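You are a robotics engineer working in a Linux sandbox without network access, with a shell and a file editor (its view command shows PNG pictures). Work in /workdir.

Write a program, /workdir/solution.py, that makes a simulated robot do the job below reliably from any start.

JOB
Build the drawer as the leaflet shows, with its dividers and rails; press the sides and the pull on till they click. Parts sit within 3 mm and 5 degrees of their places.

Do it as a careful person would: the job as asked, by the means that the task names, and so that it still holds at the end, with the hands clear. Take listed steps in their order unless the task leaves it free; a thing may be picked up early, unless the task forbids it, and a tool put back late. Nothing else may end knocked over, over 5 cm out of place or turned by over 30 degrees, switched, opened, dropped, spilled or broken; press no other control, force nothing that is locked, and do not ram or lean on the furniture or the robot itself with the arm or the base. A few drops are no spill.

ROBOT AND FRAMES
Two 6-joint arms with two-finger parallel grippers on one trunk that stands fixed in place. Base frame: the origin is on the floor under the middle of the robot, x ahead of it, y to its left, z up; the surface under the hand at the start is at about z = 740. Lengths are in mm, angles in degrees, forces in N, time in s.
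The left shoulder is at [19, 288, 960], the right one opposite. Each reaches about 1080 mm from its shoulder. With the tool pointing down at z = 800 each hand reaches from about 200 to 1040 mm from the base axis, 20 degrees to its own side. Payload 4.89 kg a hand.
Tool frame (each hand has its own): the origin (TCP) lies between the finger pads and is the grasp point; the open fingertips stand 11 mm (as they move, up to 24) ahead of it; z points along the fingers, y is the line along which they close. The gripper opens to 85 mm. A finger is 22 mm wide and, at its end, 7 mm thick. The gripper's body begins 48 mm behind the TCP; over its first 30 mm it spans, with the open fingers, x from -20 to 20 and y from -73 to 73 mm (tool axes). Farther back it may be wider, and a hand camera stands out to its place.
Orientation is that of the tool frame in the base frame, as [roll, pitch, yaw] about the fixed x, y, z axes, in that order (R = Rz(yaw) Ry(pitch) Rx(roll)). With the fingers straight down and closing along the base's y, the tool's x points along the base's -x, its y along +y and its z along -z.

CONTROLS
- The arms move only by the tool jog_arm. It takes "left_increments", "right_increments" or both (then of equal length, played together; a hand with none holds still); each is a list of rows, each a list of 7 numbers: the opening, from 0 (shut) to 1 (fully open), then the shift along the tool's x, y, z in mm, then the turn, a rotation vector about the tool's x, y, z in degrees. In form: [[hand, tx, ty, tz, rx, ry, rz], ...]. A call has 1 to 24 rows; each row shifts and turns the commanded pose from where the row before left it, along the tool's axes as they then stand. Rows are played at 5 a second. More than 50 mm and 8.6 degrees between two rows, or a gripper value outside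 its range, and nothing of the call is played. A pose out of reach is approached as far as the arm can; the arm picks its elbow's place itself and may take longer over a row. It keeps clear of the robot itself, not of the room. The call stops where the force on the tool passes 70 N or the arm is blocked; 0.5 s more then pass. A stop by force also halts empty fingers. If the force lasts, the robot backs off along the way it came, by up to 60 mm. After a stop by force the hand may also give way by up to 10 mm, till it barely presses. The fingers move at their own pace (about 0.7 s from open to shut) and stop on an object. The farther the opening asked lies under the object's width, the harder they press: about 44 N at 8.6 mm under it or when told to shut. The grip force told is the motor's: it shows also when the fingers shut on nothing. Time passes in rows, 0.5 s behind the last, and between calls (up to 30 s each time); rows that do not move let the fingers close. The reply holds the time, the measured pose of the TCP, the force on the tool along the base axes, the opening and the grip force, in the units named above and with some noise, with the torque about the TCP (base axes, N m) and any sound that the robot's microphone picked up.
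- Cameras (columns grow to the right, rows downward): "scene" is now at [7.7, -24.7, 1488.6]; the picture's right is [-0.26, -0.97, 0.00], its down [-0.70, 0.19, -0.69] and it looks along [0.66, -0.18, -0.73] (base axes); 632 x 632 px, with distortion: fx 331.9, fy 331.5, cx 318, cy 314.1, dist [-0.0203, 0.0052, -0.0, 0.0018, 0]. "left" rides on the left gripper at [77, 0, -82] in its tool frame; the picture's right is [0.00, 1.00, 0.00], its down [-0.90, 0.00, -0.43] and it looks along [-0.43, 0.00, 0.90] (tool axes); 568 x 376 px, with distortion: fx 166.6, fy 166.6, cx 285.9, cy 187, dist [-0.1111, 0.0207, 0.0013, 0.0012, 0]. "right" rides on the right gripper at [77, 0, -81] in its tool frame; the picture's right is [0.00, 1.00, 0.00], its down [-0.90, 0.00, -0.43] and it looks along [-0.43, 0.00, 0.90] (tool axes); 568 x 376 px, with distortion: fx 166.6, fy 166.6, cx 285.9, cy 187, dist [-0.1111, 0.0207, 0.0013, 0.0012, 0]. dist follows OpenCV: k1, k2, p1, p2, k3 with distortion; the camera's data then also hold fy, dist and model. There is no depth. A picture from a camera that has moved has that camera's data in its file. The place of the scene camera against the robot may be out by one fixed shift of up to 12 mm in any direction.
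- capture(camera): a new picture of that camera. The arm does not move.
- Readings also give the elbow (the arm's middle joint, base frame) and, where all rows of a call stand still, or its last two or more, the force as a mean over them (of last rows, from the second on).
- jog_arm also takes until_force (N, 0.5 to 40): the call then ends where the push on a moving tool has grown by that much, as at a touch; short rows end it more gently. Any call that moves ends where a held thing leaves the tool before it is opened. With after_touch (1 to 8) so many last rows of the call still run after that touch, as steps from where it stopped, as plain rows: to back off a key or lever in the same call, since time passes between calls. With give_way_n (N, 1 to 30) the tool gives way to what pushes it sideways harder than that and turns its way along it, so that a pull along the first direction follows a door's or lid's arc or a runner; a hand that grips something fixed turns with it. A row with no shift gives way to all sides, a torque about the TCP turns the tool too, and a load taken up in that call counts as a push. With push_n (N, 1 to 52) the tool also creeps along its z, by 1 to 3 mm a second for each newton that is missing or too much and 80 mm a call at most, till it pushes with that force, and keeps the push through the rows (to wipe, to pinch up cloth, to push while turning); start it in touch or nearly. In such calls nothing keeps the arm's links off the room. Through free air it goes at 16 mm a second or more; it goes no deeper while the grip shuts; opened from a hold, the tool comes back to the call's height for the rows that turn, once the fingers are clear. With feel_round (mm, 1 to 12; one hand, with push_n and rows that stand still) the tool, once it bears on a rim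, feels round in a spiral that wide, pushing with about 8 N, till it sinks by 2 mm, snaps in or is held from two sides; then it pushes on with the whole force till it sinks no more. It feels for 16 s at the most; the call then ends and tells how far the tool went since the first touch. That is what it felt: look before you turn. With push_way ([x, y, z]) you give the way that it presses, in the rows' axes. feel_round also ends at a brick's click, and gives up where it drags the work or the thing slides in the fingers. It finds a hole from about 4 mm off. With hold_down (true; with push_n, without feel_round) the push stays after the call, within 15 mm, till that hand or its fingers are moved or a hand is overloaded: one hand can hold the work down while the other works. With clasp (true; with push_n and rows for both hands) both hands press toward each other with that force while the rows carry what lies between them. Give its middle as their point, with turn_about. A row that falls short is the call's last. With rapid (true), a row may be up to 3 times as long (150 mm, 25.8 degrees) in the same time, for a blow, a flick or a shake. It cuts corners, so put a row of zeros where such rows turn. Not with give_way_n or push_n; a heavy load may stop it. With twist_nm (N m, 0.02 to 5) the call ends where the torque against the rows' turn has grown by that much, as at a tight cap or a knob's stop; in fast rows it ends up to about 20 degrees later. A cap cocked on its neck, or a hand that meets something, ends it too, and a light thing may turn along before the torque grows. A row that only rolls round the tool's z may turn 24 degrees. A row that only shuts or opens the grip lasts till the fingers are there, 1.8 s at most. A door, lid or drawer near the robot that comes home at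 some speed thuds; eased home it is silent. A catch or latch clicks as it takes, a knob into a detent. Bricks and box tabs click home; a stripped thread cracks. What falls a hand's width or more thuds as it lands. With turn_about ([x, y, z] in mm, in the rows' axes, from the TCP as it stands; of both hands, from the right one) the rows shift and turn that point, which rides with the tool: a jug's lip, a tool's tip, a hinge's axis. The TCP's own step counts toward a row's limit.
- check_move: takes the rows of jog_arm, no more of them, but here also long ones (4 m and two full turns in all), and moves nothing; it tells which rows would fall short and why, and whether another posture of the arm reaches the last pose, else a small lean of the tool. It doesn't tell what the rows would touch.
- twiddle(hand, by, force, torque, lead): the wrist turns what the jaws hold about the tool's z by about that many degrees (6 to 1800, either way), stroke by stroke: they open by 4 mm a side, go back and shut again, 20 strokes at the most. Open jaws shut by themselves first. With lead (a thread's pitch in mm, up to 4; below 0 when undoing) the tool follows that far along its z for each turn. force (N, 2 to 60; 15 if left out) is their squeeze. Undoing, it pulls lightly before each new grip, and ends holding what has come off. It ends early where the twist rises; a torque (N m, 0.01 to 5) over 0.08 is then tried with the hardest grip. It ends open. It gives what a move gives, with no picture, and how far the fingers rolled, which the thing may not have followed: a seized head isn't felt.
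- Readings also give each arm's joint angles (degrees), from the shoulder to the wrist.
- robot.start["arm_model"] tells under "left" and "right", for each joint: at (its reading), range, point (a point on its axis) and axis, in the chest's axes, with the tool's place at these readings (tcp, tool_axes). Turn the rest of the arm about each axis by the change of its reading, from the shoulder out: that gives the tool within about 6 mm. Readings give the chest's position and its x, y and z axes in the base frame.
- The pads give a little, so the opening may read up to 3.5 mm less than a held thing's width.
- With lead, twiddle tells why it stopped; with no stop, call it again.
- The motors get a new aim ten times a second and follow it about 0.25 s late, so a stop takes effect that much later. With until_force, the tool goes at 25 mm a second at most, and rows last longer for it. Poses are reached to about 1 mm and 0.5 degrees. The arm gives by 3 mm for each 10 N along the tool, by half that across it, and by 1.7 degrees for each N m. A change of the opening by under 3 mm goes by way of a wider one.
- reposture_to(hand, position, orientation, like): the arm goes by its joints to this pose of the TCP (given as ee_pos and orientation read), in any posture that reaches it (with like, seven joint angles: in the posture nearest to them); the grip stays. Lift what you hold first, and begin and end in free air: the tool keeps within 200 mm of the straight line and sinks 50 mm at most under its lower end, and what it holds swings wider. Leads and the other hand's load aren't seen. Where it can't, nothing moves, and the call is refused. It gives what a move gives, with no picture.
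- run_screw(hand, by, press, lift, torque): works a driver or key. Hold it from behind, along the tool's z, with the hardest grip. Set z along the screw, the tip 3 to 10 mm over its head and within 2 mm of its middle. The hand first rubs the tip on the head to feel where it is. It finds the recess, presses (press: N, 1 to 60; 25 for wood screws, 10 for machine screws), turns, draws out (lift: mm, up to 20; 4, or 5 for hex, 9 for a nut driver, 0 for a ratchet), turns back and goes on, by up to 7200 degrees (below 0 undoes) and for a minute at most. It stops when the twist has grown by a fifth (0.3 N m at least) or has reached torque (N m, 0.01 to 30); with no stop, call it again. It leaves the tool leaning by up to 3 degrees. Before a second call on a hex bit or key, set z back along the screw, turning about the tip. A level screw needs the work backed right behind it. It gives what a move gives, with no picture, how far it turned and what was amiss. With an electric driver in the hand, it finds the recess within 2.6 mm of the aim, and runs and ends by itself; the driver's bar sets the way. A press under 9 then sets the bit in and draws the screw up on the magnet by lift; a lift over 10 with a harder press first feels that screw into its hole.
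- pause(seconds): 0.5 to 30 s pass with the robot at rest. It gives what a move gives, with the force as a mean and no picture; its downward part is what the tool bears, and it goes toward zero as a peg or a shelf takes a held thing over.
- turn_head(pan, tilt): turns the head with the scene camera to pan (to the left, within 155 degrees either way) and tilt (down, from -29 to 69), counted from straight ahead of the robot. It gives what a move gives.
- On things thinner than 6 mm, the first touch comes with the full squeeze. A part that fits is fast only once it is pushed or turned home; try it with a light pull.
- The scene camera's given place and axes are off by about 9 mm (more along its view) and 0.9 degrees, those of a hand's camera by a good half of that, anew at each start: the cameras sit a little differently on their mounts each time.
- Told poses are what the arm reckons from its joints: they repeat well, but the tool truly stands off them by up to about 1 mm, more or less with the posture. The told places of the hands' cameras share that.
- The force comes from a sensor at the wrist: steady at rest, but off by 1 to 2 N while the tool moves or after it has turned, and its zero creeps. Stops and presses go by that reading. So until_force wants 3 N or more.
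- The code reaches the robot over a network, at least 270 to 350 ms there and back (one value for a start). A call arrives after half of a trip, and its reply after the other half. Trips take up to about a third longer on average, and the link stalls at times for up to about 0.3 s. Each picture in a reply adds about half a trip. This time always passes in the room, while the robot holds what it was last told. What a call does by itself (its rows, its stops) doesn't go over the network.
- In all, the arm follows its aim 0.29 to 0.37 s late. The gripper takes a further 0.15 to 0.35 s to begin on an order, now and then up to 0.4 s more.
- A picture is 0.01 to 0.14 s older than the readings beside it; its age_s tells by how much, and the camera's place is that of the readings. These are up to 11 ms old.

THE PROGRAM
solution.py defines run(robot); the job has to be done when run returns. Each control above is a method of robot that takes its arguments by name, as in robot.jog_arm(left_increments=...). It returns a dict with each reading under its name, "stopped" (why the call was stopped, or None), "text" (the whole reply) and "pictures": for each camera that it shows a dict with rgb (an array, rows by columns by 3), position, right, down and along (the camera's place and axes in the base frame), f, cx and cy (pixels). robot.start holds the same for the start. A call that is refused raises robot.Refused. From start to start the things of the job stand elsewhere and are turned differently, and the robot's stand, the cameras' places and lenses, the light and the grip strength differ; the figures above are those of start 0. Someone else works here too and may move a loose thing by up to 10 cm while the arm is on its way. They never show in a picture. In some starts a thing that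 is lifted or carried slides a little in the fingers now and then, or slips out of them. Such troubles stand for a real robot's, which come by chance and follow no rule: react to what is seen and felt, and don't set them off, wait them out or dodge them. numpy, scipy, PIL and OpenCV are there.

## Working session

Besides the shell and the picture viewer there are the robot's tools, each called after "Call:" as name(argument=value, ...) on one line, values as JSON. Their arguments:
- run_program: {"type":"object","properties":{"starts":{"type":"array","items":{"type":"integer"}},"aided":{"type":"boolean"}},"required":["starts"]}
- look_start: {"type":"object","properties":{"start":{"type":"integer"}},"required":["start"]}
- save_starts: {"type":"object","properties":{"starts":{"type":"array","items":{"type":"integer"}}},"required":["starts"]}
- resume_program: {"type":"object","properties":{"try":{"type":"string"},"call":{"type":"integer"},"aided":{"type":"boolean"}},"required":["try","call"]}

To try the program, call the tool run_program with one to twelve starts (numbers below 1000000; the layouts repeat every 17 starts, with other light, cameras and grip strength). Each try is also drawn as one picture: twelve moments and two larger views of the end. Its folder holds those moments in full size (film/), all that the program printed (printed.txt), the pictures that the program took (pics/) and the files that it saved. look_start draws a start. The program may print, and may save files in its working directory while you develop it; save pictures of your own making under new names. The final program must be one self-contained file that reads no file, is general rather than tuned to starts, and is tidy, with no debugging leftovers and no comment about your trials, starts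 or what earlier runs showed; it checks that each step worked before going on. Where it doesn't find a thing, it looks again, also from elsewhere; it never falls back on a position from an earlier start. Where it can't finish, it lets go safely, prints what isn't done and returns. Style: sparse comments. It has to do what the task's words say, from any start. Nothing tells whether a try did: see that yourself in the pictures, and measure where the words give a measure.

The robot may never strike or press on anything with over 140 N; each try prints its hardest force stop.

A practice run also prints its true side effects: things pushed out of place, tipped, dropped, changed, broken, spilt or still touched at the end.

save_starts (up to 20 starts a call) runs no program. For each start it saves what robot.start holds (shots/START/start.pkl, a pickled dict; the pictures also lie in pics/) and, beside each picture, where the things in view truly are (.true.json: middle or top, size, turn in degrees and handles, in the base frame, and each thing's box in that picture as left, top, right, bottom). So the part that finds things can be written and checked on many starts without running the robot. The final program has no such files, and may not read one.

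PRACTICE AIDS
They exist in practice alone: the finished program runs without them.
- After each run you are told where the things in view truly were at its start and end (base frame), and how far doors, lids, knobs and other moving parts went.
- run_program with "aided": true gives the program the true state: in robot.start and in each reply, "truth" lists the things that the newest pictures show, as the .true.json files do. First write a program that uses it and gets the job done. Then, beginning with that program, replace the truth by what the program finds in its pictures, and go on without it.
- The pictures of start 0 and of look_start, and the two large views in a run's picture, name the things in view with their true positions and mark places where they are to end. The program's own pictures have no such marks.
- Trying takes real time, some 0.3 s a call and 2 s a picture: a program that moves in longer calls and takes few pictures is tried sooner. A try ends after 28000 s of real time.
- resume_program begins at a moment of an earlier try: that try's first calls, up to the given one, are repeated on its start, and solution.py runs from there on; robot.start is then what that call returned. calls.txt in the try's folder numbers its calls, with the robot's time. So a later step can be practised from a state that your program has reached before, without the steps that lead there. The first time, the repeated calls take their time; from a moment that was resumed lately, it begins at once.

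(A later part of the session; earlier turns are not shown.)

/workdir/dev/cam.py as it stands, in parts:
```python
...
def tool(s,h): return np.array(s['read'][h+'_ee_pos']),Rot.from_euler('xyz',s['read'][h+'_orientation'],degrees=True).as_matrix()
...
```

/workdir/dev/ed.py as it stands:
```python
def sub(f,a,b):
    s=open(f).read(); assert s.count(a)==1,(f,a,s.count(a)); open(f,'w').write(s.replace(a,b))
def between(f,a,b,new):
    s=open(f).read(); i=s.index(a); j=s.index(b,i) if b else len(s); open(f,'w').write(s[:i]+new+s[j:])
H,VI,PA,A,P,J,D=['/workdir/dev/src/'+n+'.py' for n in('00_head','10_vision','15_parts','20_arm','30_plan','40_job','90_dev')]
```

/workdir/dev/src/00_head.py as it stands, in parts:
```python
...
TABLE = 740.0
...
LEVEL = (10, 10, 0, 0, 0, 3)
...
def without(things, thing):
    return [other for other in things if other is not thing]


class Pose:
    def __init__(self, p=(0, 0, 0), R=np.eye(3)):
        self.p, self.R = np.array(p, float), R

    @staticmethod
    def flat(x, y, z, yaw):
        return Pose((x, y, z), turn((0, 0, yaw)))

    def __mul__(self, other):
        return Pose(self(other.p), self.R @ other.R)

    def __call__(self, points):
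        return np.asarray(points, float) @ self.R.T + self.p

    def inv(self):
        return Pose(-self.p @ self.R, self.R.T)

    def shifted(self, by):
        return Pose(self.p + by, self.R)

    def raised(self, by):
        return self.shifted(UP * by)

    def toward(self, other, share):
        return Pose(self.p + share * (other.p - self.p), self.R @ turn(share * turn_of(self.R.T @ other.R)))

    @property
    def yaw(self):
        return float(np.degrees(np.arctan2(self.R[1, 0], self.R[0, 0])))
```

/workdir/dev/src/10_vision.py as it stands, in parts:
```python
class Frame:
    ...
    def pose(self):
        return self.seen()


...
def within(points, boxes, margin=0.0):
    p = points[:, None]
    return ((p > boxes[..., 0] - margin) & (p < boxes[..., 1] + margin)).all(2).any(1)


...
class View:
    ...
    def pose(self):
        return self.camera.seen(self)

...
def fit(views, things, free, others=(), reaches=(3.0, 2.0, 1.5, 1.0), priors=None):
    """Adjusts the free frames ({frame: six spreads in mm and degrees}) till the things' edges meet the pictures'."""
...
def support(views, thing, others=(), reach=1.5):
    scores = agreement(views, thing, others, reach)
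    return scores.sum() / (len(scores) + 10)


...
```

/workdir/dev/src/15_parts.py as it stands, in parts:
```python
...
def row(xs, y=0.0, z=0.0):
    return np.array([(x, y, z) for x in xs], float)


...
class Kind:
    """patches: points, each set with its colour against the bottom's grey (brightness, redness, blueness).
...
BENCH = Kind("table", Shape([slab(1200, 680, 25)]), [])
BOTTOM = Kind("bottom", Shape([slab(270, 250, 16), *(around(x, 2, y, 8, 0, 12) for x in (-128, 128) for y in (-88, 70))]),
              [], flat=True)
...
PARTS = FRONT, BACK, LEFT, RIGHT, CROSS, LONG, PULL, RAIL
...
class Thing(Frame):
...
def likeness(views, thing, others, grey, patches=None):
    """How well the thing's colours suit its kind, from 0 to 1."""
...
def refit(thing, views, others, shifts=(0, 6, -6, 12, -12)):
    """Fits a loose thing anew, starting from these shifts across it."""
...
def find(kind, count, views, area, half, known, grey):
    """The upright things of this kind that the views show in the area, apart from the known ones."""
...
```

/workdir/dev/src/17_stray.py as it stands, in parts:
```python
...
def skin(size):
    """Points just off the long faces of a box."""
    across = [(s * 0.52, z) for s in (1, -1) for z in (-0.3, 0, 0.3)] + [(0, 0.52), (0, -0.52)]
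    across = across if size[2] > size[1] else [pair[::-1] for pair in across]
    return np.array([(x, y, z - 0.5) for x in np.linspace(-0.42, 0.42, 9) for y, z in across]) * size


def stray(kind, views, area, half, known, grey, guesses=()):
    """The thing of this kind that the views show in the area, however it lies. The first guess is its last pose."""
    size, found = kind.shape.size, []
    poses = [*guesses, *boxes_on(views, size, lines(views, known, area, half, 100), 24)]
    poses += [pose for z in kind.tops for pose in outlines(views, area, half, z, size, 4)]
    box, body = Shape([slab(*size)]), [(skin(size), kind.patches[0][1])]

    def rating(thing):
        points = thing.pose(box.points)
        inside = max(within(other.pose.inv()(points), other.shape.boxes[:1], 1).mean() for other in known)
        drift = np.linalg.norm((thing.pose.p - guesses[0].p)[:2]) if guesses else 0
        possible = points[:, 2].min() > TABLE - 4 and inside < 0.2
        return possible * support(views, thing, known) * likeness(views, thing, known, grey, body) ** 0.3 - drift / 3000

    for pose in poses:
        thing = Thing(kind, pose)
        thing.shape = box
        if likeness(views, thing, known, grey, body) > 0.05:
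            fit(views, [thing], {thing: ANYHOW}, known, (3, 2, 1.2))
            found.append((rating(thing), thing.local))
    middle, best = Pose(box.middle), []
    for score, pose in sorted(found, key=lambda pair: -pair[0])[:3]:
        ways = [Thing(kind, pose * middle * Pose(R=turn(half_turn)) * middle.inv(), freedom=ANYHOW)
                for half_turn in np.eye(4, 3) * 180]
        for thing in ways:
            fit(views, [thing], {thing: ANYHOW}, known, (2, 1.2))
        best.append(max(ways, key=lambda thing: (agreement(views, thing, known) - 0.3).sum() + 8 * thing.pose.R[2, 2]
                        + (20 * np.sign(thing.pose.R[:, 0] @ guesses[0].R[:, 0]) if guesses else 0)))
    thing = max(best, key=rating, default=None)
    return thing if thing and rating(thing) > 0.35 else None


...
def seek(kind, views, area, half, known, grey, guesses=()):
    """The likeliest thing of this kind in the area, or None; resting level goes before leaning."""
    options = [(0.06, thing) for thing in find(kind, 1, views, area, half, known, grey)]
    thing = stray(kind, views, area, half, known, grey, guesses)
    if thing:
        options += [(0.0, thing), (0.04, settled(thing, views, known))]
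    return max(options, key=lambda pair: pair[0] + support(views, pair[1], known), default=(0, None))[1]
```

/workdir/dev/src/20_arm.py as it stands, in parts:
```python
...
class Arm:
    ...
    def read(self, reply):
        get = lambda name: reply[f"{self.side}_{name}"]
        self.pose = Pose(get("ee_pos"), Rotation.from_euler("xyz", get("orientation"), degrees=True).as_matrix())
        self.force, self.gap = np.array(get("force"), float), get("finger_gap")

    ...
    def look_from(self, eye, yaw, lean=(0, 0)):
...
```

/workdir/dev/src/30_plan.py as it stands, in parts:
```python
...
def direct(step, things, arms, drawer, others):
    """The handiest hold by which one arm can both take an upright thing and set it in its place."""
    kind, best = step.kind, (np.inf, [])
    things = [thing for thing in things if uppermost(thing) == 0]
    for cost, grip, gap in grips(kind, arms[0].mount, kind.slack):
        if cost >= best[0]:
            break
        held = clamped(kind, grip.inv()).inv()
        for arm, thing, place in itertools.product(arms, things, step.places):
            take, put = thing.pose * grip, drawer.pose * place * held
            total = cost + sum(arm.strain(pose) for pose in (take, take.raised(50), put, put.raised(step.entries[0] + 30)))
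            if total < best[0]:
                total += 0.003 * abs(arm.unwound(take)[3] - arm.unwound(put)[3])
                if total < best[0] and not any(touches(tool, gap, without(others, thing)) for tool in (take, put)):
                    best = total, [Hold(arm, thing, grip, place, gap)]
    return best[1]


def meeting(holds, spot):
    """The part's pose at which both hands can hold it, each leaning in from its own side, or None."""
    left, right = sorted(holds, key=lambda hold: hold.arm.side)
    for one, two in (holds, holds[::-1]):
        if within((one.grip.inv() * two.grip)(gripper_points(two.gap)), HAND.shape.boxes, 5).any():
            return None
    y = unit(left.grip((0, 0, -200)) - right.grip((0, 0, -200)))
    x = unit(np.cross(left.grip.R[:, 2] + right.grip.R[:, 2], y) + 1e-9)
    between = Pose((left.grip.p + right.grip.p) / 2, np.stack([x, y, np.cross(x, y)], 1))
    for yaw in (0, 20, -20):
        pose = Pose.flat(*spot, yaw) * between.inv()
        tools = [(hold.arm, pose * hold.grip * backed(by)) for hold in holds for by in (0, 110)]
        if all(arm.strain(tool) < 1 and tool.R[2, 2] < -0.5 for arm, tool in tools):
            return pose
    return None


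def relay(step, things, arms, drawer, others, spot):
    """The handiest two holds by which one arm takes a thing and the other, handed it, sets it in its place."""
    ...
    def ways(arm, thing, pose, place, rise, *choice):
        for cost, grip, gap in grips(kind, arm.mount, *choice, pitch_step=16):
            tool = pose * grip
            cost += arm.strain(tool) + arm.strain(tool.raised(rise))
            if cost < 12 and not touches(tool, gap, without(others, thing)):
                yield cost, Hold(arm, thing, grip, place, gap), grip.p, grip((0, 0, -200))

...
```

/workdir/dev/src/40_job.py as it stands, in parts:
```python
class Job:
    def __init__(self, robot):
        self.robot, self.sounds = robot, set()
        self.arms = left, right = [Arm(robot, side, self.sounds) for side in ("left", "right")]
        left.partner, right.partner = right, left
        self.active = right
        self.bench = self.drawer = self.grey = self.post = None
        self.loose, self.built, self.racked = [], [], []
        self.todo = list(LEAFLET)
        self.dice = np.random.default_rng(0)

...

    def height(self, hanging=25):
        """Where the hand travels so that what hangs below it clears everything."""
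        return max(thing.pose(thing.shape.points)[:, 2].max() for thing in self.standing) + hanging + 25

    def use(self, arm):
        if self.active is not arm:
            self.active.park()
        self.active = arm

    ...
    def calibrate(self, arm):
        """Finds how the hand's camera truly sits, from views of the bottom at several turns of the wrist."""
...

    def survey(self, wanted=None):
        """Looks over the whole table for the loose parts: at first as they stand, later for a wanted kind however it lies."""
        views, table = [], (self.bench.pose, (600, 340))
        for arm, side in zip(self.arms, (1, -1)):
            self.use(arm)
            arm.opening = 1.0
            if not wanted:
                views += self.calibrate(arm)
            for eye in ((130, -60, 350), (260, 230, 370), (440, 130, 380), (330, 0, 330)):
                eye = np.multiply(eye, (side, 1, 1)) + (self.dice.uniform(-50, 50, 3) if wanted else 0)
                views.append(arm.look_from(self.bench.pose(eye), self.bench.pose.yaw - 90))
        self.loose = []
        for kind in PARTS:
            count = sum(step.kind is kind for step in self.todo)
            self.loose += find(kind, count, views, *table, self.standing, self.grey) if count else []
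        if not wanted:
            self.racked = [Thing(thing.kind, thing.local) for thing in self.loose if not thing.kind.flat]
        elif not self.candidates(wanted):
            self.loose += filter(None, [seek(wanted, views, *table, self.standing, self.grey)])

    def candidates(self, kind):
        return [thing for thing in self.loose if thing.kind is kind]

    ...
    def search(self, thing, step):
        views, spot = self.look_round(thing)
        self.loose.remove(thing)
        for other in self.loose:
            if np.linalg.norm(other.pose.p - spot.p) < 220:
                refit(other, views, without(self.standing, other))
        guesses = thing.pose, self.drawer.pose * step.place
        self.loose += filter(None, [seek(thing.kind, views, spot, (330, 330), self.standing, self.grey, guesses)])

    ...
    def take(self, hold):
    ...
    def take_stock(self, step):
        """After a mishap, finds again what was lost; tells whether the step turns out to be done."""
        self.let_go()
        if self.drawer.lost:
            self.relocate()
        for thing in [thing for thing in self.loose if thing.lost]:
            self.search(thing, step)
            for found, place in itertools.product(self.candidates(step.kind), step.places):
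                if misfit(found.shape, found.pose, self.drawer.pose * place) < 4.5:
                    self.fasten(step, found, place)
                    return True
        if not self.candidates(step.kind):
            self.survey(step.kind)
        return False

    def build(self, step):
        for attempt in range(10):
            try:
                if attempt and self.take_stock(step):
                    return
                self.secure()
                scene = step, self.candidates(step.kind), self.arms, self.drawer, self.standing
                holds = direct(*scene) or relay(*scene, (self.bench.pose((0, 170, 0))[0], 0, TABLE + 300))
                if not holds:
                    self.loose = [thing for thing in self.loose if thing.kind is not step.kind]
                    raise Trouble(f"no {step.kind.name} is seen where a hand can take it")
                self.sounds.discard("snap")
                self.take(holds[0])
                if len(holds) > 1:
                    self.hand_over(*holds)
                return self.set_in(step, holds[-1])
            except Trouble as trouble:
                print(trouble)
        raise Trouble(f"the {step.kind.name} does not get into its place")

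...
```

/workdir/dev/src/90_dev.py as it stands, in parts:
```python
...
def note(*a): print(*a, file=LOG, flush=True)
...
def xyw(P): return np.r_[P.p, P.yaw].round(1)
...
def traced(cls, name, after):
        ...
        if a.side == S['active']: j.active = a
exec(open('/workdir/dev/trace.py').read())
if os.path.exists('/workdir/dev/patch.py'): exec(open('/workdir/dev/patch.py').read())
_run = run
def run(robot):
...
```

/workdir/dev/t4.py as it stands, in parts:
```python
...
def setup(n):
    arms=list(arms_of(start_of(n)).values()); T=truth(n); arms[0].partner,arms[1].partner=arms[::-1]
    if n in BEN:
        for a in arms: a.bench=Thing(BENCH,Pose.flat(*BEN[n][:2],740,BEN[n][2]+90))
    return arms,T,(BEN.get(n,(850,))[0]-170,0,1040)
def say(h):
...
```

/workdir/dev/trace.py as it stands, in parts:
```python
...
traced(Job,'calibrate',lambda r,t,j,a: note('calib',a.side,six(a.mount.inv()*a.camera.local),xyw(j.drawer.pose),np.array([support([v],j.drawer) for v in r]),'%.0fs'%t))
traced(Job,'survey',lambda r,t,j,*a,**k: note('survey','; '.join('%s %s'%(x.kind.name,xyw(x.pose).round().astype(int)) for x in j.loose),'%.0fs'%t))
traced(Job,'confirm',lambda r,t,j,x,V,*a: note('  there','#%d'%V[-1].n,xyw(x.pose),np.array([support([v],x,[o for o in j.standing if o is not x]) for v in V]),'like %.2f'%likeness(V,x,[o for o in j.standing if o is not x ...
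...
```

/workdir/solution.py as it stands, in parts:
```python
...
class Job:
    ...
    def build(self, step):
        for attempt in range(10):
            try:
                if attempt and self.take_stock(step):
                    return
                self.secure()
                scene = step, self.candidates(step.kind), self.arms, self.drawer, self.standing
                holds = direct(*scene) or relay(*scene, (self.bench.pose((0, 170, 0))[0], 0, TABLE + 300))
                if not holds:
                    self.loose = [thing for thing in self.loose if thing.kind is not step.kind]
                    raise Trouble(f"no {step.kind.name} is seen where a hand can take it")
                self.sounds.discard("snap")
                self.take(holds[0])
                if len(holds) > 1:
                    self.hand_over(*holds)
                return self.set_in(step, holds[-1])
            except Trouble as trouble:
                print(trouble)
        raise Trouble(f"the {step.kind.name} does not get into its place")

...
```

```bash
cd /workdir; cp -r dev/src dev/src_020; python3 - <<'E'
exec(open('dev/ed.py').read())
ST='/workdir/dev/src/17_stray.py'
between(J,'    def survey(self','    def candidates',
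'''    def look_over(self, arm, scatter=0):
        """Views of this arm's half of the table."""
        self.use(arm)
        arm.opening = 1.0
        eyes = np.array([(130, -60, 350), (260, 230, 370), (440, 130, 380), (330, 0, 330)]) * (np.sign(arm.base[1]), 1, 1)
        return [arm.look_from(self.bench.pose(eye + self.dice.uniform(-scatter, scatter, 3)), self.bench.pose.yaw - 90)
                for eye in eyes]

    def list_parts(self, views):
        for kind in PARTS:
            count = sum(step.kind is kind for step in self.todo) - len(self.candidates(kind))
            if count > 0:
                self.loose += find(kind, count, views, self.bench.pose, TABLE_HALF, self.standing, self.grey)

    def survey(self):
        """Calibrates both hands' cameras, and finds the table's edges and the loose parts with them."""
        views, rough = [], self.drawer.pose.p
        for arm in self.arms:
            self.use(arm)
            views += self.calibrate(arm) + self.look_over(arm)
        self.loose, before, fits = [], self.bench.local, []
        self.list_parts(views)
        self.racked = [Thing(thing.kind, thing.local) for thing in self.loose if not thing.kind.flat]
        for self.bench.local in (before, before.shifted(self.drawer.pose.p - rough)):
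            fit(views, [self.bench], {self.bench: LEVEL}, self.standing, reaches=(8, 5, 3, 2))
            fits.append((support(views, self.bench, self.standing), self.bench.local))
        self.bench.local = max(fits, key=lambda pair: pair[0])[1]

    def review(self, views, things):
        """Fits these loose things anew, and forgets those that the views do not bear out."""
        for thing in things:
            others = without(self.standing, thing)
            refit(thing, views, others)
            if support(views, thing, others) < 0.25:
                self.loose.remove(thing)

    def search_table(self, kind):
        views = [view for arm in self.arms for view in self.look_over(arm, 50)]
        self.review(views, list(self.loose))
        self.list_parts(views)
        if not self.candidates(kind):
            self.loose += filter(None, [seek(kind, views, self.bench.pose, TABLE_HALF, self.standing, self.grey,
                                             self.guesses.get(kind, ()))])

''')
sub(J,'''        self.loose.remove(thing)
        for other in self.loose:
            if np.linalg.norm(other.pose.p - spot.p) < 220:
                refit(other, views, without(self.standing, other))
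        guesses = thing.pose, self.drawer.pose * step.place
''','''        self.loose.remove(thing)
        self.review(views, [other for other in self.loose if np.linalg.norm(other.pose.p - spot.p) < 220])
        guesses = self.guesses[thing.kind] = thing.pose, self.drawer.pose * step.place
''')
sub(J,"self.loose, self.built, self.racked = [], [], []","self.loose, self.built, self.racked, self.guesses = [], [], [], {}")
sub(J,"            self.survey(step.kind)\n","            self.search_table(step.kind)\n")
sub(J,"relay(*scene, (self.bench.pose((0, 170, 0))[0], 0, TABLE + 300))","relay(*scene, self.meeting_spot)")
sub(J,'''    def height(self''','''    @property
    def meeting_spot(self):
        """The point above the table's front half that is nearest to both shoulders."""
        spots = self.bench.pose(row(range(-450, 451, 10), 170, 300))
        return spots[cdist(spots, [arm.base for arm in self.arms]).max(1).argmin()]

    def height(self''')
sub(P,"pose = Pose.flat(*spot, yaw) * between.inv()","pose = Pose.flat(*spot, np.degrees(np.arctan2(spot[1], spot[0])) + yaw) * between.inv()")
sub(P,"if cost < 12 and not touches","if cost < 12 and tool.R[2, 2] < -STEEP and not touches")
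sub(P,'''            if total < best[0]:
                total += 0.003''','''            if total < best[0] and take.R[2, 2] < -STEEP:
                total += 0.003''')
sub(H,"SWAY = ","STEEP = np.cos(np.radians(50))\nSWAY = ")
sub(PA,'''BOTTOM = Kind(''','''TABLE_HALF = BENCH.shape.size[:2] / 2
BOTTOM = Kind(''')
sub(ST,'''def stray(kind''','''def rating(views, thing, known, grey, guesses):
    """How well the views bear a thing out, less for lying far from the first guess; nothing where it cannot be."""
    size = thing.shape.size
    points = thing.pose(skin(size) * (1, 0.9, 0.9))
    inside = max(within(other.pose.inv()(points), other.shape.boxes[:1], 1).mean() for other in known)
    drift = np.linalg.norm((thing.pose.p - guesses[0].p)[:2]) if guesses else 0
    possible = thing.pose(thing.shape.points)[:, 2].min() > TABLE - 4 and inside < 0.2
    colour = likeness(views, thing, known, grey, [(skin(size), thing.kind.patches[0][1])])
    return possible * support(views, thing, known) * colour ** 0.3 - drift / 3000


def stray(kind''')
between(ST,'''    def rating(thing):''','    for pose in poses:\n        thing = Thing(kind, pose)','''    rate = lambda thing: rating(views, thing, known, grey, guesses)
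''')
sub(ST,"kind.patches[0][1])]\n\n    rate","kind.patches[0][1])]\n    rate")
sub(ST,"found.append((rating(thing), thing.local))","found.append((rate(thing), thing.local))")
sub(ST,"key=rating, default=None)\n    return thing if thing and rating(thing) > 0.35","key=rate, default=None)\n    return thing if thing and rate(thing) > 0.35")
sub(ST,"pair[0] + support(views, pair[1], known), default","pair[0] + rating(views, pair[1], known, grey, guesses), default")
sub('/workdir/dev/trace.py',"traced(Job,'survey',lambda r,t,j,*a,**k: note('survey',","for _n in ('survey','search_table'): traced(Job,_n,lambda r,t,j,*a,**k: note('survey',xyw(j.bench.pose),")
E
sed -n '/^def rating/,$p' dev/src/17_stray.py; cat dev/t9.py dev/t10.py dev/t12.py
```

```text
def rating(views, thing, known, grey, guesses):
    """How well the views bear a thing out, less for lying far from the first guess; nothing where it cannot be."""
    size = thing.shape.size
    points = thing.pose(skin(size) * (1, 0.9, 0.9))
    inside = max(within(other.pose.inv()(points), other.shape.boxes[:1], 1).mean() for other in known)
    drift = np.linalg.norm((thing.pose.p - guesses[0].p)[:2]) if guesses else 0
    possible = thing.pose(thing.shape.points)[:, 2].min() > TABLE - 4 and inside < 0.2
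    colour = likeness(views, thing, known, grey, [(skin(size), thing.kind.patches[0][1])])
    return possible * support(views, thing, known) * colour ** 0.3 - drift / 3000


def stray(kind, views, area, half, known, grey, guesses=()):
    """The thing of this kind that the views show in the area, however it lies. The first guess is its last pose."""
    size, found = kind.shape.size, []
    poses = [*guesses, *boxes_on(views, size, lines(views, known, area, half, 100), 24)]
    poses += [pose for z in kind.tops for pose in outlines(views, area, half, z, size, 4)]
    box, body = Shape([slab(*size)]), [(skin(size), kind.patches[0][1])]
    rate = lambda thing: rating(views, thing, known, grey, guesses)
    for pose in poses:
        thing = Thing(kind, pose)
        thing.shape = box
        if likeness(views, thing, known, grey, body) > 0.05:
            fit(views, [thing], {thing: ANYHOW}, known, (3, 2, 1.2))
            found.append((rate(thing), thing.local))
    middle, best = Pose(box.middle), []
    for score, pose in sorted(found, key=lambda pair: -pair[0])[:3]:
        ways = [Thing(kind, pose * middle * Pose(R=turn(half_turn)) * middle.inv(), freedom=ANYHOW)
                for half_turn in np.eye(4, 3) * 180]
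        for thing in ways:
            fit(views, [thing], {thing: ANYHOW}, known, (2, 1.2))
        best.append(max(ways, key=lambda thing: (agreement(views, thing, known) - 0.3).sum() + 8 * thing.pose.R[2, 2]
                        + (20 * np.sign(thing.pose.R[:, 0] @ guesses[0].R[:, 0]) if guesses else 0)))
    thing = max(best, key=rate, default=None)
    return thing if thing and rate(thing) > 0.35 else None


def settled(thing, views, known):
    """The same thing lying level on the table, with the same face up."""
    face = uppermost(thing)
    top, _, height = thing.shape.face(face)
    level = Pose.flat(*thing.pose(thing.shape.middle)[:2], TABLE + height, thing.pose.yaw)
    thing = Thing(thing.kind, level * top.inv(), freedom=LYING if face % 180 else None)
    fit(views, [thing], {thing: thing.freedom}, known, (2, 1.2))
    return thing


def seek(kind, views, area, half, known, grey, guesses=()):
    """The likeliest thing of this kind in the area, or None; resting level goes before leaning."""
    options = [(0.06, thing) for thing in find(kind, 1, views, area, half, known, grey)]
    thing = stray(kind, views, area, half, known, grey, guesses)
    if thing:
        options += [(0.0, thing), (0.04, settled(thing, views, known))]
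    return max(options, key=lambda pair: pair[0] + rating(views, pair[1], known, grey, guesses), default=(0, None))[1]
exec(open('/workdir/dev/ld.py').read())
def cases(run='018',starts=(13,16,2,3,7,8,10,14)):
    for n in starts:
        arms,V=shots(run,n)
        for m,d in enumerate(pickle.load(open(f'/workdir/runs/{run}_start{n}/drops.pkl','rb'))):
            a,b=d['shots']; W=V[a:b]; nm=NAMES[d['kind']]
            pre=[x for v in V[:a] for x in (v.raw['truth'] or [])]
            now={tuple(x['centre']):x for v in W for x in v.raw['truth'] if x['name']==nm}
            before={tuple(x['centre']) for v in V[a-3:a] for x in v.raw['truth'] if x['name']==nm and np.linalg.norm(np.array(x['centre'])[:2]-d['origin'][0][:2])>15}
            L=[x for c,x in now.items() if not any(np.linalg.norm(np.array(c)-o)<3 for o in before)] or list(now.values())
            x=min(L,key=lambda x:np.linalg.norm(np.array(x['centre'])[:2]-d['at'][0][:2])) if L else None
            yield n,m,d,W,x
exec(open('/workdir/dev/t9.py').read())
import re
def bench_of(n,run='018'):
    m=re.search(r'bench \[(.*?)\]',open(f'/workdir/runs/{run}_start{n}/log.txt').read()); return Thing(BENCH,Pose.flat(*[float(x) for x in m.group(1).split()]))
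def centre(t): return t.pose((0,{'left side':-3,'right side':3,'front':8}.get(t.kind.name,0),-t.shape.size[2]/2))
def tilt(t): return np.degrees(np.arccos(np.clip(t.pose.R[2,2],-1,1)))
exec(open('/workdir/dev/t10.py').read())
OUT=[]
for n,m,d,W,x in cases(starts=eval(sys.argv[1])):
    if not x or x['centre'][2]<700: continue
    t0=time.time(); kind=KINDS[d['kind']]; K=things_at(W[0]); spot=Pose((*d['at'][0][:2],740),bench_of(n).pose.R)
    t=stray(kind,W,spot,(230,230),K,d['grey'],[Pose(*d['at'])])
    e=np.linalg.norm(centre(t)-x['centre']) if t else 999
    OUT.append((n,m,t and (t.pose.p,t.pose.R)))
    if e>4 or abs(tilt(t)-x['tilt'])>5: print(n,m,kind.name,'tilt',x['tilt'],t and 'got %d err %.0f s%.2f'%(tilt(t),e,support(W,t,K)),'%.0fs'%(time.time()-t0),flush=True)
pickle.dump(OUT,open('/tmp/s%s.pkl'%sys.argv[2],'wb')); print(len(OUT),'cases')
```

```bash
cd /workdir; python3 - <<'E'
exec(open('dev/ed.py').read())
ST='/workdir/dev/src/17_stray.py'
sub(ST,'''    size = thing.shape.size
    points = thing.pose(skin(size) * (1, 0.9, 0.9))
''','''    points = thing.pose(thing.shape.points)
''')
sub(ST,"thing.pose(thing.shape.points)[:, 2].min() > TABLE - 4 and inside < 0.2\n    colour = likeness(views, thing, known, grey, [(skin(size),","points[:, 2].min() > TABLE - 4 and inside < 0.2\n    colour = likeness(views, thing, known, grey, [(skin(thing.shape.size),")
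sub(J,'''                    self.loose = [thing for thing in self.loose if thing.kind is not step.kind]
''','''                    for thing in self.candidates(step.kind):
                        thing.lost = True
''')
sub(D,'''exec(open('/workdir/dev/trace.py').read())
if os.path.exists('/workdir/dev/patch.py'): exec(open('/workdir/dev/patch.py').read())
''','''#INCLUDE
''')
open('dev/mk.sh','w').write('''cd /workdir
if [ "$1" = final ]; then cat dev/src/[0-8]*.py > solution.py; else
cat dev/src/[0-8]*.py > solution.py
python3 - <<'X'
import os
s=open('dev/src/90_dev.py').read()
inc=open('dev/trace.py').read()+(open('dev/patch.py').read() if os.path.exists('dev/patch.py') else '')
open('solution.py','a').write(s.replace('#INCLUDE\\n',inc))
X
fi
python3 -m py_compile solution.py && wc -l solution.py
''')
E
sh dev/mk.sh; python3 -m pyflakes solution.py 2>/dev/null | head; sed -i 's/(BEN.get(n,(850,))\[0\]-170,0,1040)/np.array((BEN.get(n,(850,))[0]-170,0,1040))/' dev/t4.py; timeout 500 python3 dev/t4.py 4 11 16
```

```text
1627 solution.py
4 r0/0 r0/0 r-20/0 r-20/0 r-20/0 l-20/0 r-20/8 r-10/0 r-10/0 l50/-32 r0/-8 9
11 l0/0 l0/0 l-20/0 l-20/0 l-20/0 l-20/0 l-20/0 l-10/32 l10/0 l0/-24 l0/0 3
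16 r0/0 r0/16 r-20/0 r-20/0 r-20/0 r-20/0 r-20/0 r-10/0 r10/0 r-10/0 r0/0 4
```

Call:
run_program(starts=[106,113,118,115,116,104,103,105,107,108,109,110], aided=false)

```text
start 106: the program ran to its end; ended at 1093 s after 460 calls; force stops 0; side effects: none; picture: runs/021_start106/film.png
truly, at the start (base frame, mm): drawer bottom middle [720.0, -177.0, 754.0], turned -9.0 degrees; drawer back middle [725.0, -544.0, 799.0], turned 13.0 degrees; drawer front middle [739.0, -605.0, 816.0], turned 13.0 degrees; cross divider middle [768.0, 86.0, 779.0], turned 2.0 degrees; long divider middle [764.0, 178.0, 779.0], turned 2.0 degrees; cross divider middle [766.0, 132.0, 779.0], turned 2.0 degrees; long divider middle [762.0, 224.0, 779.0], turned 2.0 degrees; gallery rail middle [953.0, 16.0, 749.0], turned 14.0 degrees; gallery rail middle [931.0, -412.0, 749.0], turned -7.0 degrees; left drawer side middle [770.0, 33.0, 786.0], turned -88.0 degrees; right drawer side middle [771.0, -375.0, 777.0], turned 103.0 degrees; edge pull middle [960.0, -215.0, 749.0], turned -96.0 degrees; board rack middle [726.0, -548.0, 753.0], turned -77.0 degrees; board rack middle [766.0, 130.0, 753.0], turned -88.0 degrees
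truly, at the end (base frame, mm): drawer bottom middle [722.0, -177.0, 754.0], turned -8.0 degrees; drawer back middle [738.0, -66.0, 806.0], turned -8.0 degrees; drawer front middle [703.0, -303.0, 808.0], turned -8.0 degrees; cross divider middle [726.0, -145.0, 786.0], turned -8.0 degrees; long divider middle [760.0, -192.0, 786.0], turned 82.0 degrees; cross divider middle [715.0, -228.0, 786.0], turned -8.0 degrees; long divider middle [681.0, -180.0, 786.0], turned -98.0 degrees; gallery rail middle [820.0, -198.0, 851.0], turned -8.0 degrees; gallery rail middle [622.0, -169.0, 851.0], turned -8.0 degrees; left drawer side middle [598.0, -159.0, 794.0], turned -8.0 degrees; right drawer side middle [846.0, -196.0, 794.0], turned -8.0 degrees; edge pull middle [701.0, -321.0, 868.0], turned -8.0 degrees
The drawer is built.

start 113: the program ran to its end; ended at 1185 s after 469 calls; force stops 0; side effects: none; picture: runs/021_start113/film.png
truly, at the start (base frame, mm): drawer bottom middle [726.0, 348.0, 754.0], turned 35.0 degrees; drawer back middle [932.0, 194.0, 799.0], turned 44.0 degrees; drawer front middle [975.0, 149.0, 816.0], turned 44.0 degrees; cross divider middle [516.0, 531.0, 779.0], turned 48.0 degrees; long divider middle [448.0, 592.0, 779.0], turned 48.0 degrees; cross divider middle [482.0, 562.0, 779.0], turned 48.0 degrees; long divider middle [414.0, 623.0, 779.0], turned 48.0 degrees; gallery rail middle [701.0, 665.0, 749.0], turned 44.0 degrees; gallery rail middle [1022.0, 366.0, 749.0], turned 41.0 degrees; left drawer side middle [556.0, 495.0, 786.0], turned -42.0 degrees; right drawer side middle [887.0, 240.0, 786.0], turned -46.0 degrees; edge pull middle [872.0, 505.0, 749.0], turned -45.0 degrees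; board rack middle [484.0, 560.0, 753.0], turned -42.0 degrees
truly, at the end (base frame, mm): drawer bottom middle [725.0, 346.0, 754.0], turned 35.0 degrees; drawer back middle [660.0, 439.0, 806.0], turned 35.0 degrees; drawer front middle [797.0, 242.0, 808.0], turned 35.0 degrees; cross divider middle [754.0, 305.0, 786.0], turned 35.0 degrees; long divider middle [763.0, 362.0, 786.0], turned 125.0 degrees; cross divider middle [706.0, 373.0, 786.0], turned 35.0 degrees; long divider middle [697.0, 316.0, 786.0], turned 125.0 degrees; gallery rail middle [646.0, 284.0, 851.0], turned 35.0 degrees; gallery rail middle [810.0, 398.0, 851.0], turned 35.0 degrees; left drawer side middle [622.0, 275.0, 794.0], turned 35.0 degrees; right drawer side middle [827.0, 418.0, 794.0], turned 35.0 degrees; edge pull middle [808.0, 227.0, 868.0], turned 35.0 degrees; board rack middle [483.0, 560.0, 753.0], turned -42.0 degrees
no rail is seen where a hand can take it
The drawer is built.

start 118: the program ran to its end; ended at 2291 s after 889 calls; force stops 0; side effects: none; picture: runs/021_start118/film.png
truly, at the start (base frame, mm): drawer bottom middle [681.0, -213.0, 754.0], turned -85.0 degrees; drawer back middle [679.0, -507.0, 799.0], turned -12.0 degrees; drawer front middle [666.0, -567.0, 816.0], turned -12.0 degrees; cross divider middle [643.0, 91.0, 779.0], turned -6.0 degrees; long divider middle [653.0, 182.0, 779.0], turned -6.0 degrees; cross divider middle [648.0, 136.0, 779.0], turned -6.0 degrees; long divider middle [658.0, 228.0, 779.0], turned -6.0 degrees; gallery rail middle [867.0, -31.0, 749.0], turned 3.0 degrees; gallery rail middle [887.0, -512.0, 749.0], turned 175.0 degrees; left drawer side middle [638.0, 38.0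, 786.0], turned -96.0 degrees; right drawer side middle [726.0, -687.0, 777.0], turned 106.0 degrees; edge pull middle [902.0, -269.0, 749.0], turned -104.0 degrees; board rack middle [648.0, 134.0, 753.0], turned -96.0 degrees; board rack middle [678.0, -510.0, 753.0], turned -102.0 degrees
truly, at the end (base frame, mm): drawer bottom middle [699.0, -212.0, 754.0], turned -80.0 degrees; drawer back middle [810.0, -191.0, 806.0], turned -80.0 degrees; drawer front middle [574.0, -234.0, 808.0], turned -80.0 degrees; cross divider middle [731.0, -206.0, 786.0], turned -80.0 degrees; long divider middle [683.0, -174.0, 786.0], turned 10.0 degrees; cross divider middle [649.0, -221.0, 786.0], turned -80.0 degrees; long divider middle [697.0, -253.0, 786.0], turned 10.0 degrees; gallery rail middle [710.0, -311.0, 851.0], turned 100.0 degrees; gallery rail middle [675.0, -114.0, 851.0], turned 100.0 degrees; left drawer side middle [677.0, -89.0, 794.0], turned -80.0 degrees; right drawer side middle [721.0, -335.0, 794.0], turned -80.0 degrees; edge pull middle [555.0, -237.0, 868.0], turned -80.0 degrees
the right side does not go in
the right side does not go in
the right side does not go in
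the right side does not go in
The drawer is built.

start 115: the program ran to its end; ended at 1242 s after 522 calls; force stops 0; side effects: none; picture: runs/021_start115/film.png
truly, at the start (base frame, mm): drawer bottom middle [658.0, -121.0, 754.0], turned -94.0 degrees; drawer back middle [699.0, -373.0, 799.0], turned -6.0 degrees; drawer front middle [693.0, -435.0, 816.0], turned -6.0 degrees; cross divider middle [652.0, 129.0, 779.0], turned -7.0 degrees; long divider middle [664.0, 221.0, 779.0], turned -7.0 degrees; cross divider middle [658.0, 175.0, 779.0], turned -7.0 degrees; long divider middle [670.0, 266.0, 779.0], turned -7.0 degrees; gallery rail middle [878.0, 80.0, 749.0], turned 2.0 degrees; gallery rail middle [882.0, -355.0, 749.0], turned -2.0 degrees; left drawer side middle [666.0, 350.0, 777.0], turned -95.0 degrees; right drawer side middle [705.0, -309.0, 786.0], turned -96.0 degrees; edge pull middle [841.0, -125.0, 749.0], turned -98.0 degrees; board rack middle [658.0, 173.0, 753.0], turned -97.0 degrees; board rack middle [699.0, -377.0, 753.0], turned -96.0 degrees
truly, at the end (base frame, mm): drawer bottom middle [658.0, -123.0, 754.0], turned -95.0 degrees; drawer back middle [770.0, -133.0, 806.0], turned -95.0 degrees; drawer front middle [531.0, -112.0, 808.0], turned -95.0 degrees; cross divider middle [607.0, -118.0, 786.0], turned -95.0 degrees; long divider middle [645.0, -162.0, 786.0], turned -5.0 degrees; cross divider middle [691.0, -126.0, 786.0], turned -95.0 degrees; long divider middle [652.0, -82.0, 786.0], turned -5.0 degrees; gallery rail middle [642.0, -223.0, 851.0], turned 85.0 degrees; gallery rail middle [660.0, -23.0, 851.0], turned 85.0 degrees; left drawer side middle [669.0,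 2.0, 794.0], turned -95.0 degrees; right drawer side middle [647.0, -247.0, 794.0], turned -95.0 degrees; edge pull middle [513.0, -110.0, 868.0], turned -95.0 degrees
the pull does not click
The drawer is built.

start 116: the program ran to its end; ended at 1204 s after 504 calls; force stops 0; side effects: none; picture: runs/021_start116/film.png
truly, at the start (base frame, mm): drawer bottom middle [715.0, -144.0, 754.0], turned -89.0 degrees; drawer back middle [778.0, -454.0, 799.0], turned 12.0 degrees; drawer front middle [714.0, -627.0, 807.0], turned -4.0 degrees; cross divider middle [746.0, 97.0, 779.0], turned 0.0 degrees; long divider middle [746.0, 189.0, 779.0], turned 0.0 degrees; cross divider middle [746.0, 143.0, 779.0], turned 0.0 degrees; long divider middle [746.0, 235.0, 779.0], turned 0.0 degrees; gallery rail middle [920.0, 52.0, 749.0], turned 2.0 degrees; gallery rail middle [922.0, -401.0, 749.0], turned -1.0 degrees; left drawer side middle [760.0, 336.0, 777.0], turned 83.0 degrees; right drawer side middle [764.0, -390.0, 786.0], turned -78.0 degrees; edge pull middle [905.0, -167.0, 749.0], turned 95.0 degrees; board rack middle [779.0, -458.0, 753.0], turned -78.0 degrees; board rack middle [746.0, 141.0, 753.0], turned -90.0 degrees
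truly, at the end (base frame, mm): drawer bottom middle [712.0, -144.0, 754.0], turned -88.0 degrees; drawer back middle [825.0, -140.0, 806.0], turned -88.0 degrees; drawer front middle [586.0, -148.0, 808.0], turned -88.0 degrees; cross divider middle [745.0, -143.0, 786.0], turned 92.0 degrees; long divider middle [704.0, -184.0, 786.0], turned 2.0 degrees; cross divider middle [661.0, -145.0, 786.0], turned -88.0 degrees; long divider middle [702.0, -104.0, 786.0], turned 2.0 degrees; gallery rail middle [709.0, -244.0, 851.0], turned 92.0 degrees; gallery rail middle [702.0, -44.0, 851.0], turned -88.0 degrees; left drawer side middle [708.0, -19.0, 794.0], turned -88.0 degrees; right drawer side middle [717.0, -269.0, 794.0], turned -88.0 degrees; edge pull middle [567.0, -148.0, 868.0], turned -88.0 degrees
the pull does not click
The drawer is built.

start 104: the program ran to its end; ended at 1208 s after 518 calls; force stops 0; side effects: none; picture: runs/021_start104/film.png
truly, at the start (base frame, mm): drawer bottom middle [678.0, -168.0, 754.0], turned -178.0 degrees; drawer back middle [713.0, -550.0, 799.0], turned -17.0 degrees; drawer front middle [695.0, -610.0, 816.0], turned -17.0 degrees; cross divider middle [702.0, 75.0, 779.0], turned 7.0 degrees; long divider middle [691.0, 166.0, 779.0], turned 7.0 degrees; cross divider middle [697.0, 120.0, 779.0], turned 7.0 degrees; long divider middle [685.0, 212.0, 779.0], turned 7.0 degrees; gallery rail middle [900.0, 18.0, 749.0], turned 9.0 degrees; gallery rail middle [958.0, -332.0, 749.0], turned 2.0 degrees; left drawer side middle [709.0, 22.0, 786.0], turned -83.0 degrees; right drawer side middle [685.0, -341.0, 777.0], turned -94.0 degrees; edge pull middle [897.0, -216.0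, 749.0], turned -98.0 degrees; board rack middle [697.0, 118.0, 753.0], turned -83.0 degrees
truly, at the end (base frame, mm): drawer bottom middle [678.0, -167.0, 754.0], turned -178.0 degrees; drawer back middle [681.0, -279.0, 806.0], turned -178.0 degrees; drawer front middle [674.0, -40.0, 808.0], turned -178.0 degrees; cross divider middle [679.0, -199.0, 786.0], turned 2.0 degrees; long divider middle [717.0, -156.0, 786.0], turned 92.0 degrees; cross divider middle [677.0, -115.0, 786.0], turned 2.0 degrees; long divider middle [637.0, -158.0, 786.0], turned -89.0 degrees; gallery rail middle [578.0, -163.0, 851.0], turned 2.0 degrees; gallery rail middle [777.0, -157.0, 851.0], turned 2.0 degrees; left drawer side middle [803.0, -163.0, 794.0], turned -178.0 degrees; right drawer side middle [553.0, -171.0, 794.0], turned -178.0 degrees; edge pull middle [674.0, -21.0, 868.0], turned -178.0 degrees
the pull does not click
The drawer is built.

start 103: the program ran to its end; ended at 1316 s after 555 calls; force stops 0; side effects: none; picture: runs/021_start103/film.png
truly, at the start (base frame, mm): drawer bottom middle [660.0, -205.0, 754.0], turned -97.0 degrees; drawer back middle [710.0, -529.0, 799.0], turned 1.0 degrees; drawer front middle [711.0, -591.0, 816.0], turned 1.0 degrees; cross divider middle [675.0, 100.0, 779.0], turned -1.0 degrees; long divider middle [676.0, 192.0, 779.0], turned -1.0 degrees; cross divider middle [675.0, 146.0, 779.0], turned -1.0 degrees; long divider middle [676.0, 238.0, 779.0], turned -1.0 degrees; gallery rail middle [883.0, 183.0, 749.0], turned -28.0 degrees; gallery rail middle [879.0, -344.0, 749.0], turned 179.0 degrees; left drawer side middle [674.0, 47.0, 786.0], turned -91.0 degrees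; right drawer side middle [709.0, -464.0, 786.0], turned -89.0 degrees; edge pull middle [848.0, -110.0, 749.0], turned -96.0 degrees; board rack middle [675.0, 144.0, 753.0], turned -91.0 degrees; board rack middle [710.0, -533.0, 753.0], turned -89.0 degrees
truly, at the end (base frame, mm): drawer bottom middle [661.0, -203.0, 754.0], turned -97.0 degrees; drawer back middle [773.0, -216.0, 806.0], turned -97.0 degrees; drawer front middle [535.0, -188.0, 808.0], turned -97.0 degrees; cross divider middle [694.0, -207.0, 786.0], turned 83.0 degrees; long divider middle [648.0, -241.0, 786.0], turned -6.0 degrees; cross divider middle [611.0, -197.0, 786.0], turned 83.0 degrees; long divider middle [657.0, -162.0, 786.0], turned -7.0 degrees; gallery rail middle [644.0, -302.0, 851.0], turned -97.0 degrees; gallery rail middle [667.0, -103.0, 851.0], turned -97.0 degrees; left drawer side middle [676.0, -79.0, 794.0], turned -96.0 degrees; right drawer side middle [647.0, -327.0, 794.0], turned -97.0 degrees; edge pull middle [516.0, -186.0, 868.0], turned -97.0 degrees
the pull did not get between the fingers
the pull does not click
The drawer is built.

start 105: the program ran to its end; ended at 1065 s after 453 calls; force stops 0; side effects: none; picture: runs/021_start105/film.png
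truly, at the start (base frame, mm): drawer bottom middle [680.0, -111.0, 754.0], turned -99.0 degrees; drawer back middle [698.0, -432.0, 799.0], turned 1.0 degrees; drawer front middle [699.0, -494.0, 816.0], turned 1.0 degrees; cross divider middle [692.0, 137.0, 779.0], turned 1.0 degrees; long divider middle [691.0, 229.0, 779.0], turned 1.0 degrees; cross divider middle [691.0, 183.0, 779.0], turned 1.0 degrees; long divider middle [690.0, 275.0, 779.0], turned 1.0 degrees; gallery rail middle [885.0, 64.0, 749.0], turned 10.0 degrees; gallery rail middle [905.0, -410.0, 749.0], turned 11.0 degrees; left drawer side middle [693.0, 84.0, 786.0], turned -89.0 degrees; right drawer side middle [696.0, -367.0, 786.0], turned -89.0 degrees; edge pull middle [896.0, -182.0, 749.0], turned -71.0 degrees; board rack middle [691.0, 181.0, 753.0], turned -89.0 degrees; board rack middle [698.0, -436.0, 753.0], turned -89.0 degrees
truly, at the end (base frame, mm): drawer bottom middle [680.0, -109.0, 754.0], turned -98.0 degrees; drawer back middle [792.0, -124.0, 806.0], turned -98.0 degrees; drawer front middle [555.0, -90.0, 808.0], turned -98.0 degrees; cross divider middle [712.0, -114.0, 786.0], turned 82.0 degrees; long divider middle [665.0, -147.0, 786.0], turned -9.0 degrees; cross divider middle [629.0, -101.0, 786.0], turned -98.0 degrees; long divider middle [677.0, -68.0, 786.0], turned -8.0 degrees; gallery rail middle [659.0, -206.0, 851.0], turned 82.0 degrees; gallery rail middle [688.0, -9.0, 851.0], turned 82.0 degrees; left drawer side middle [698.0, 15.0, 794.0], turned -98.0 degrees; right drawer side middle [662.0, -232.0, 794.0], turned -98.0 degrees; edge pull middle [536.0, -88.0, 868.0], turned -99.0 degrees
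The drawer is built.

start 107: the program ran to its end; ended at 1244 s after 513 calls; force stops 0; side effects: none; picture: runs/021_start107/film.png
truly, at the start (base frame, mm): drawer bottom middle [642.0, -121.0, 754.0], turned 90.0 degrees; drawer back middle [662.0, -452.0, 799.0], turned 25.0 degrees; drawer front middle [689.0, -508.0, 816.0], turned 25.0 degrees; cross divider middle [680.0, 122.0, 779.0], turned -5.0 degrees; long divider middle [688.0, 214.0, 779.0], turned -5.0 degrees; cross divider middle [684.0, 168.0, 779.0], turned -5.0 degrees; long divider middle [692.0, 260.0, 779.0], turned -5.0 degrees; gallery rail middle [848.0, 64.0, 749.0], turned 10.0 degrees; gallery rail middle [897.0, -416.0, 749.0], turned -6.0 degrees; left drawer side middle [675.0, 69.0, 786.0], turned -95.0 degrees; right drawer side middle [635.0, -393.0, 786.0], turned -65.0 degrees; edge pull middle [867.0, -149.0, 749.0], turned 132.0 degrees; board rack middle [684.0, 166.0, 753.0], turned -95.0 degrees; board rack middle [664.0, -456.0, 753.0], turned -65.0 degrees
truly, at the end (base frame, mm): drawer bottom middle [643.0, -121.0, 754.0], turned 91.0 degrees; drawer back middle [531.0, -124.0, 806.0], turned 91.0 degrees; drawer front middle [770.0, -119.0, 808.0], turned 91.0 degrees; cross divider middle [694.0, -121.0, 786.0], turned -89.0 degrees; long divider middle [651.0, -82.0, 786.0], turned 1.0 degrees; cross divider middle [610.0, -123.0, 786.0], turned -89.0 degrees; long divider middle [653.0, -162.0, 786.0], turned 1.0 degrees; gallery rail middle [648.0, -22.0, 851.0], turned 91.0 degrees; gallery rail middle [652.0, -222.0, 851.0], turned -89.0 degrees; left drawer side middle [646.0, -246.0, 794.0], turned 91.0 degrees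; right drawer side middle [641.0, 3.0, 794.0], turned 91.0 degrees; edge pull middle [789.0, -119.0, 868.0], turned 91.0 degrees; board rack middle [664.0, -456.0, 753.0], turned -65.0 degrees
the pull does not click
The drawer is built.

start 108: the program ran to its end; ended at 1156 s after 476 calls; force stops 0; side effects: none; picture: runs/021_start108/film.png
truly, at the start (base frame, mm): drawer bottom middle [714.0, -159.0, 754.0], turned -84.0 degrees; drawer back middle [743.0, -465.0, 799.0], turned -6.0 degrees; drawer front middle [736.0, -527.0, 816.0], turned -6.0 degrees; cross divider middle [736.0, 135.0, 779.0], turned 2.0 degrees; long divider middle [733.0, 227.0, 779.0], turned 2.0 degrees; cross divider middle [734.0, 181.0, 779.0], turned 2.0 degrees; long divider middle [732.0, 273.0, 779.0], turned 2.0 degrees; gallery rail middle [936.0, -24.0, 749.0], turned -15.0 degrees; gallery rail middle [769.0, -330.0, 749.0], turned -91.0 degrees; left drawer side middle [738.0, 82.0, 786.0], turned -88.0 degrees; right drawer side middle [750.0, -400.0, 786.0], turned -96.0 degrees; edge pull middle [911.0, -227.0, 749.0], turned -96.0 degrees; board rack middle [742.0, -469.0, 753.0], turned -96.0 degrees; board rack middle [735.0, 179.0, 753.0], turned -88.0 degrees; drawer leaflet middle [1107.0, -297.0, 873.0], turned -89.0 degrees
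truly, at the end (base frame, mm): drawer bottom middle [713.0, -156.0, 754.0], turned -84.0 degrees; drawer back middle [826.0, -145.0, 806.0], turned -84.0 degrees; drawer front middle [587.0, -169.0, 808.0], turned -84.0 degrees; cross divider middle [746.0, -154.0, 786.0], turned -84.0 degrees; long divider middle [708.0, -197.0, 786.0], turned 5.0 degrees; cross divider middle [663.0, -161.0, 786.0], turned -84.0 degrees; long divider middle [701.0, -118.0, 786.0], turned 5.0 degrees; gallery rail middle [697.0, -58.0, 851.0], turned -84.0 degrees; gallery rail middle [716.0, -257.0, 851.0], turned -84.0 degrees; left drawer side middle [701.0, -32.0, 794.0], turned -84.0 degrees; right drawer side middle [726.0, -281.0, 794.0], turned -84.0 degrees; edge pull middle [568.0, -171.0, 868.0], turned -84.0 degrees
the cross divider slipped out of the fingers
The drawer is built.

start 109: the program ran to its end; ended at 859 s after 299 calls; force stops 0; side effects: none; picture: runs/021_start109/film.png
truly, at the start (base frame, mm): drawer bottom middle [712.0, -250.0, 754.0], turned 6.0 degrees; drawer back middle [750.0, -505.0, 799.0], turned 0.0 degrees; drawer front middle [817.0, -666.0, 807.0], turned 3.0 degrees; cross divider middle [716.0, 87.0, 779.0], turned -2.0 degrees; long divider middle [719.0, 179.0, 779.0], turned -2.0 degrees; cross divider middle [717.0, 133.0, 779.0], turned -2.0 degrees; long divider middle [720.0, 225.0, 779.0], turned -2.0 degrees; gallery rail middle [875.0, 39.0, 749.0], turned -1.0 degrees; gallery rail middle [910.0, -385.0, 749.0], turned 177.0 degrees; left drawer side middle [689.0, -48.0, 777.0], turned -88.0 degrees; right drawer side middle [750.0, -440.0, 786.0], turned -90.0 degrees; edge pull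 middle [935.0, -121.0, 749.0], turned -89.0 degrees; board rack middle [750.0, -509.0, 753.0], turned -90.0 degrees; board rack middle [717.0, 131.0, 753.0], turned -92.0 degrees
truly, at the end (base frame, mm): drawer bottom middle [713.0, -252.0, 754.0], turned 6.0 degrees; drawer back middle [702.0, -139.0, 806.0], turned 6.0 degrees; drawer front middle [817.0, -666.0, 807.0], turned 3.0 degrees; cross divider middle [709.0, -218.0, 786.0], turned 6.0 degrees; long divider middle [719.0, 179.0, 779.0], turned -2.0 degrees; cross divider middle [714.0, -116.0, 770.0], turned 3.0 degrees; long divider middle [720.0, 225.0, 779.0], turned -2.0 degrees; gallery rail middle [875.0, 39.0, 749.0], turned -1.0 degrees; gallery rail middle [910.0, -385.0, 749.0], turned 177.0 degrees; left drawer side middle [589.0, -264.0, 794.0], turned 6.0 degrees; right drawer side middle [837.0, -239.0, 794.0], turned 6.0 degrees; edge pull middle [935.0, -121.0, 749.0], turned -89.0 degrees
the cross divider slipped out of the fingers
no cross divider is seen where a hand can take it
no cross divider is seen where a hand can take it
no cross divider is seen where a hand can take it
no cross divider is seen where a hand can take it
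no cross divider is seen where a hand can take it
no cross divider is seen where a hand can take it
no cross divider is seen where a hand can take it
no cross divider is seen where a hand can take it
no cross divider is seen where a hand can take it
the cross divider does not get into its place
Not done: cross divider, long divider, long divider, front, rail, rail, pull

start 110: the program ran to its end; ended at 1244 s after 514 calls; force stops 0; side effects: none; picture: runs/021_start110/film.png
truly, at the start (base frame, mm): drawer bottom middle [722.0, -254.0, 754.0], turned -98.0 degrees; drawer back middle [767.0, -544.0, 799.0], turned 2.0 degrees; drawer front middle [726.0, -750.0, 807.0], turned -19.0 degrees; cross divider middle [701.0, 17.0, 779.0], turned 8.0 degrees; long divider middle [688.0, 108.0, 779.0], turned 8.0 degrees; cross divider middle [695.0, 63.0, 779.0], turned 8.0 degrees; long divider middle [682.0, 154.0, 779.0], turned 8.0 degrees; gallery rail middle [907.0, -76.0, 749.0], turned -5.0 degrees; gallery rail middle [981.0, -515.0, 749.0], turned 173.0 degrees; left drawer side middle [714.0, -70.0, 777.0], turned 92.0 degrees; right drawer side middle [765.0, -479.0, 786.0], turned -88.0 degrees; edge pull middle [949.0, -302.0, 749.0], turned -102.0 degrees; board rack middle [695.0, 61.0, 753.0], turned -82.0 degrees; board rack middle [768.0, -548.0, 753.0], turned -88.0 degrees
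truly, at the end (base frame, mm): drawer bottom middle [721.0, -253.0, 754.0], turned -98.0 degrees; drawer back middle [833.0, -268.0, 806.0], turned -98.0 degrees; drawer front middle [595.0, -236.0, 808.0], turned -98.0 degrees; cross divider middle [754.0, -257.0, 786.0], turned 82.0 degrees; long divider middle [718.0, -212.0, 786.0], turned -7.0 degrees; cross divider middle [671.0, -247.0, 786.0], turned 82.0 degrees; long divider middle [707.0, -292.0, 786.0], turned -7.0 degrees; gallery rail middle [728.0, -153.0, 851.0], turned -98.0 degrees; gallery rail middle [701.0, -351.0, 851.0], turned -98.0 degrees; left drawer side middle [738.0, -129.0, 794.0], turned -98.0 degrees; right drawer side middle [705.0, -377.0, 794.0], turned -98.0 degrees; edge pull middle [577.0, -234.0, 868.0], turned -97.0 degrees
the cross divider does not go in
The drawer is built.
```

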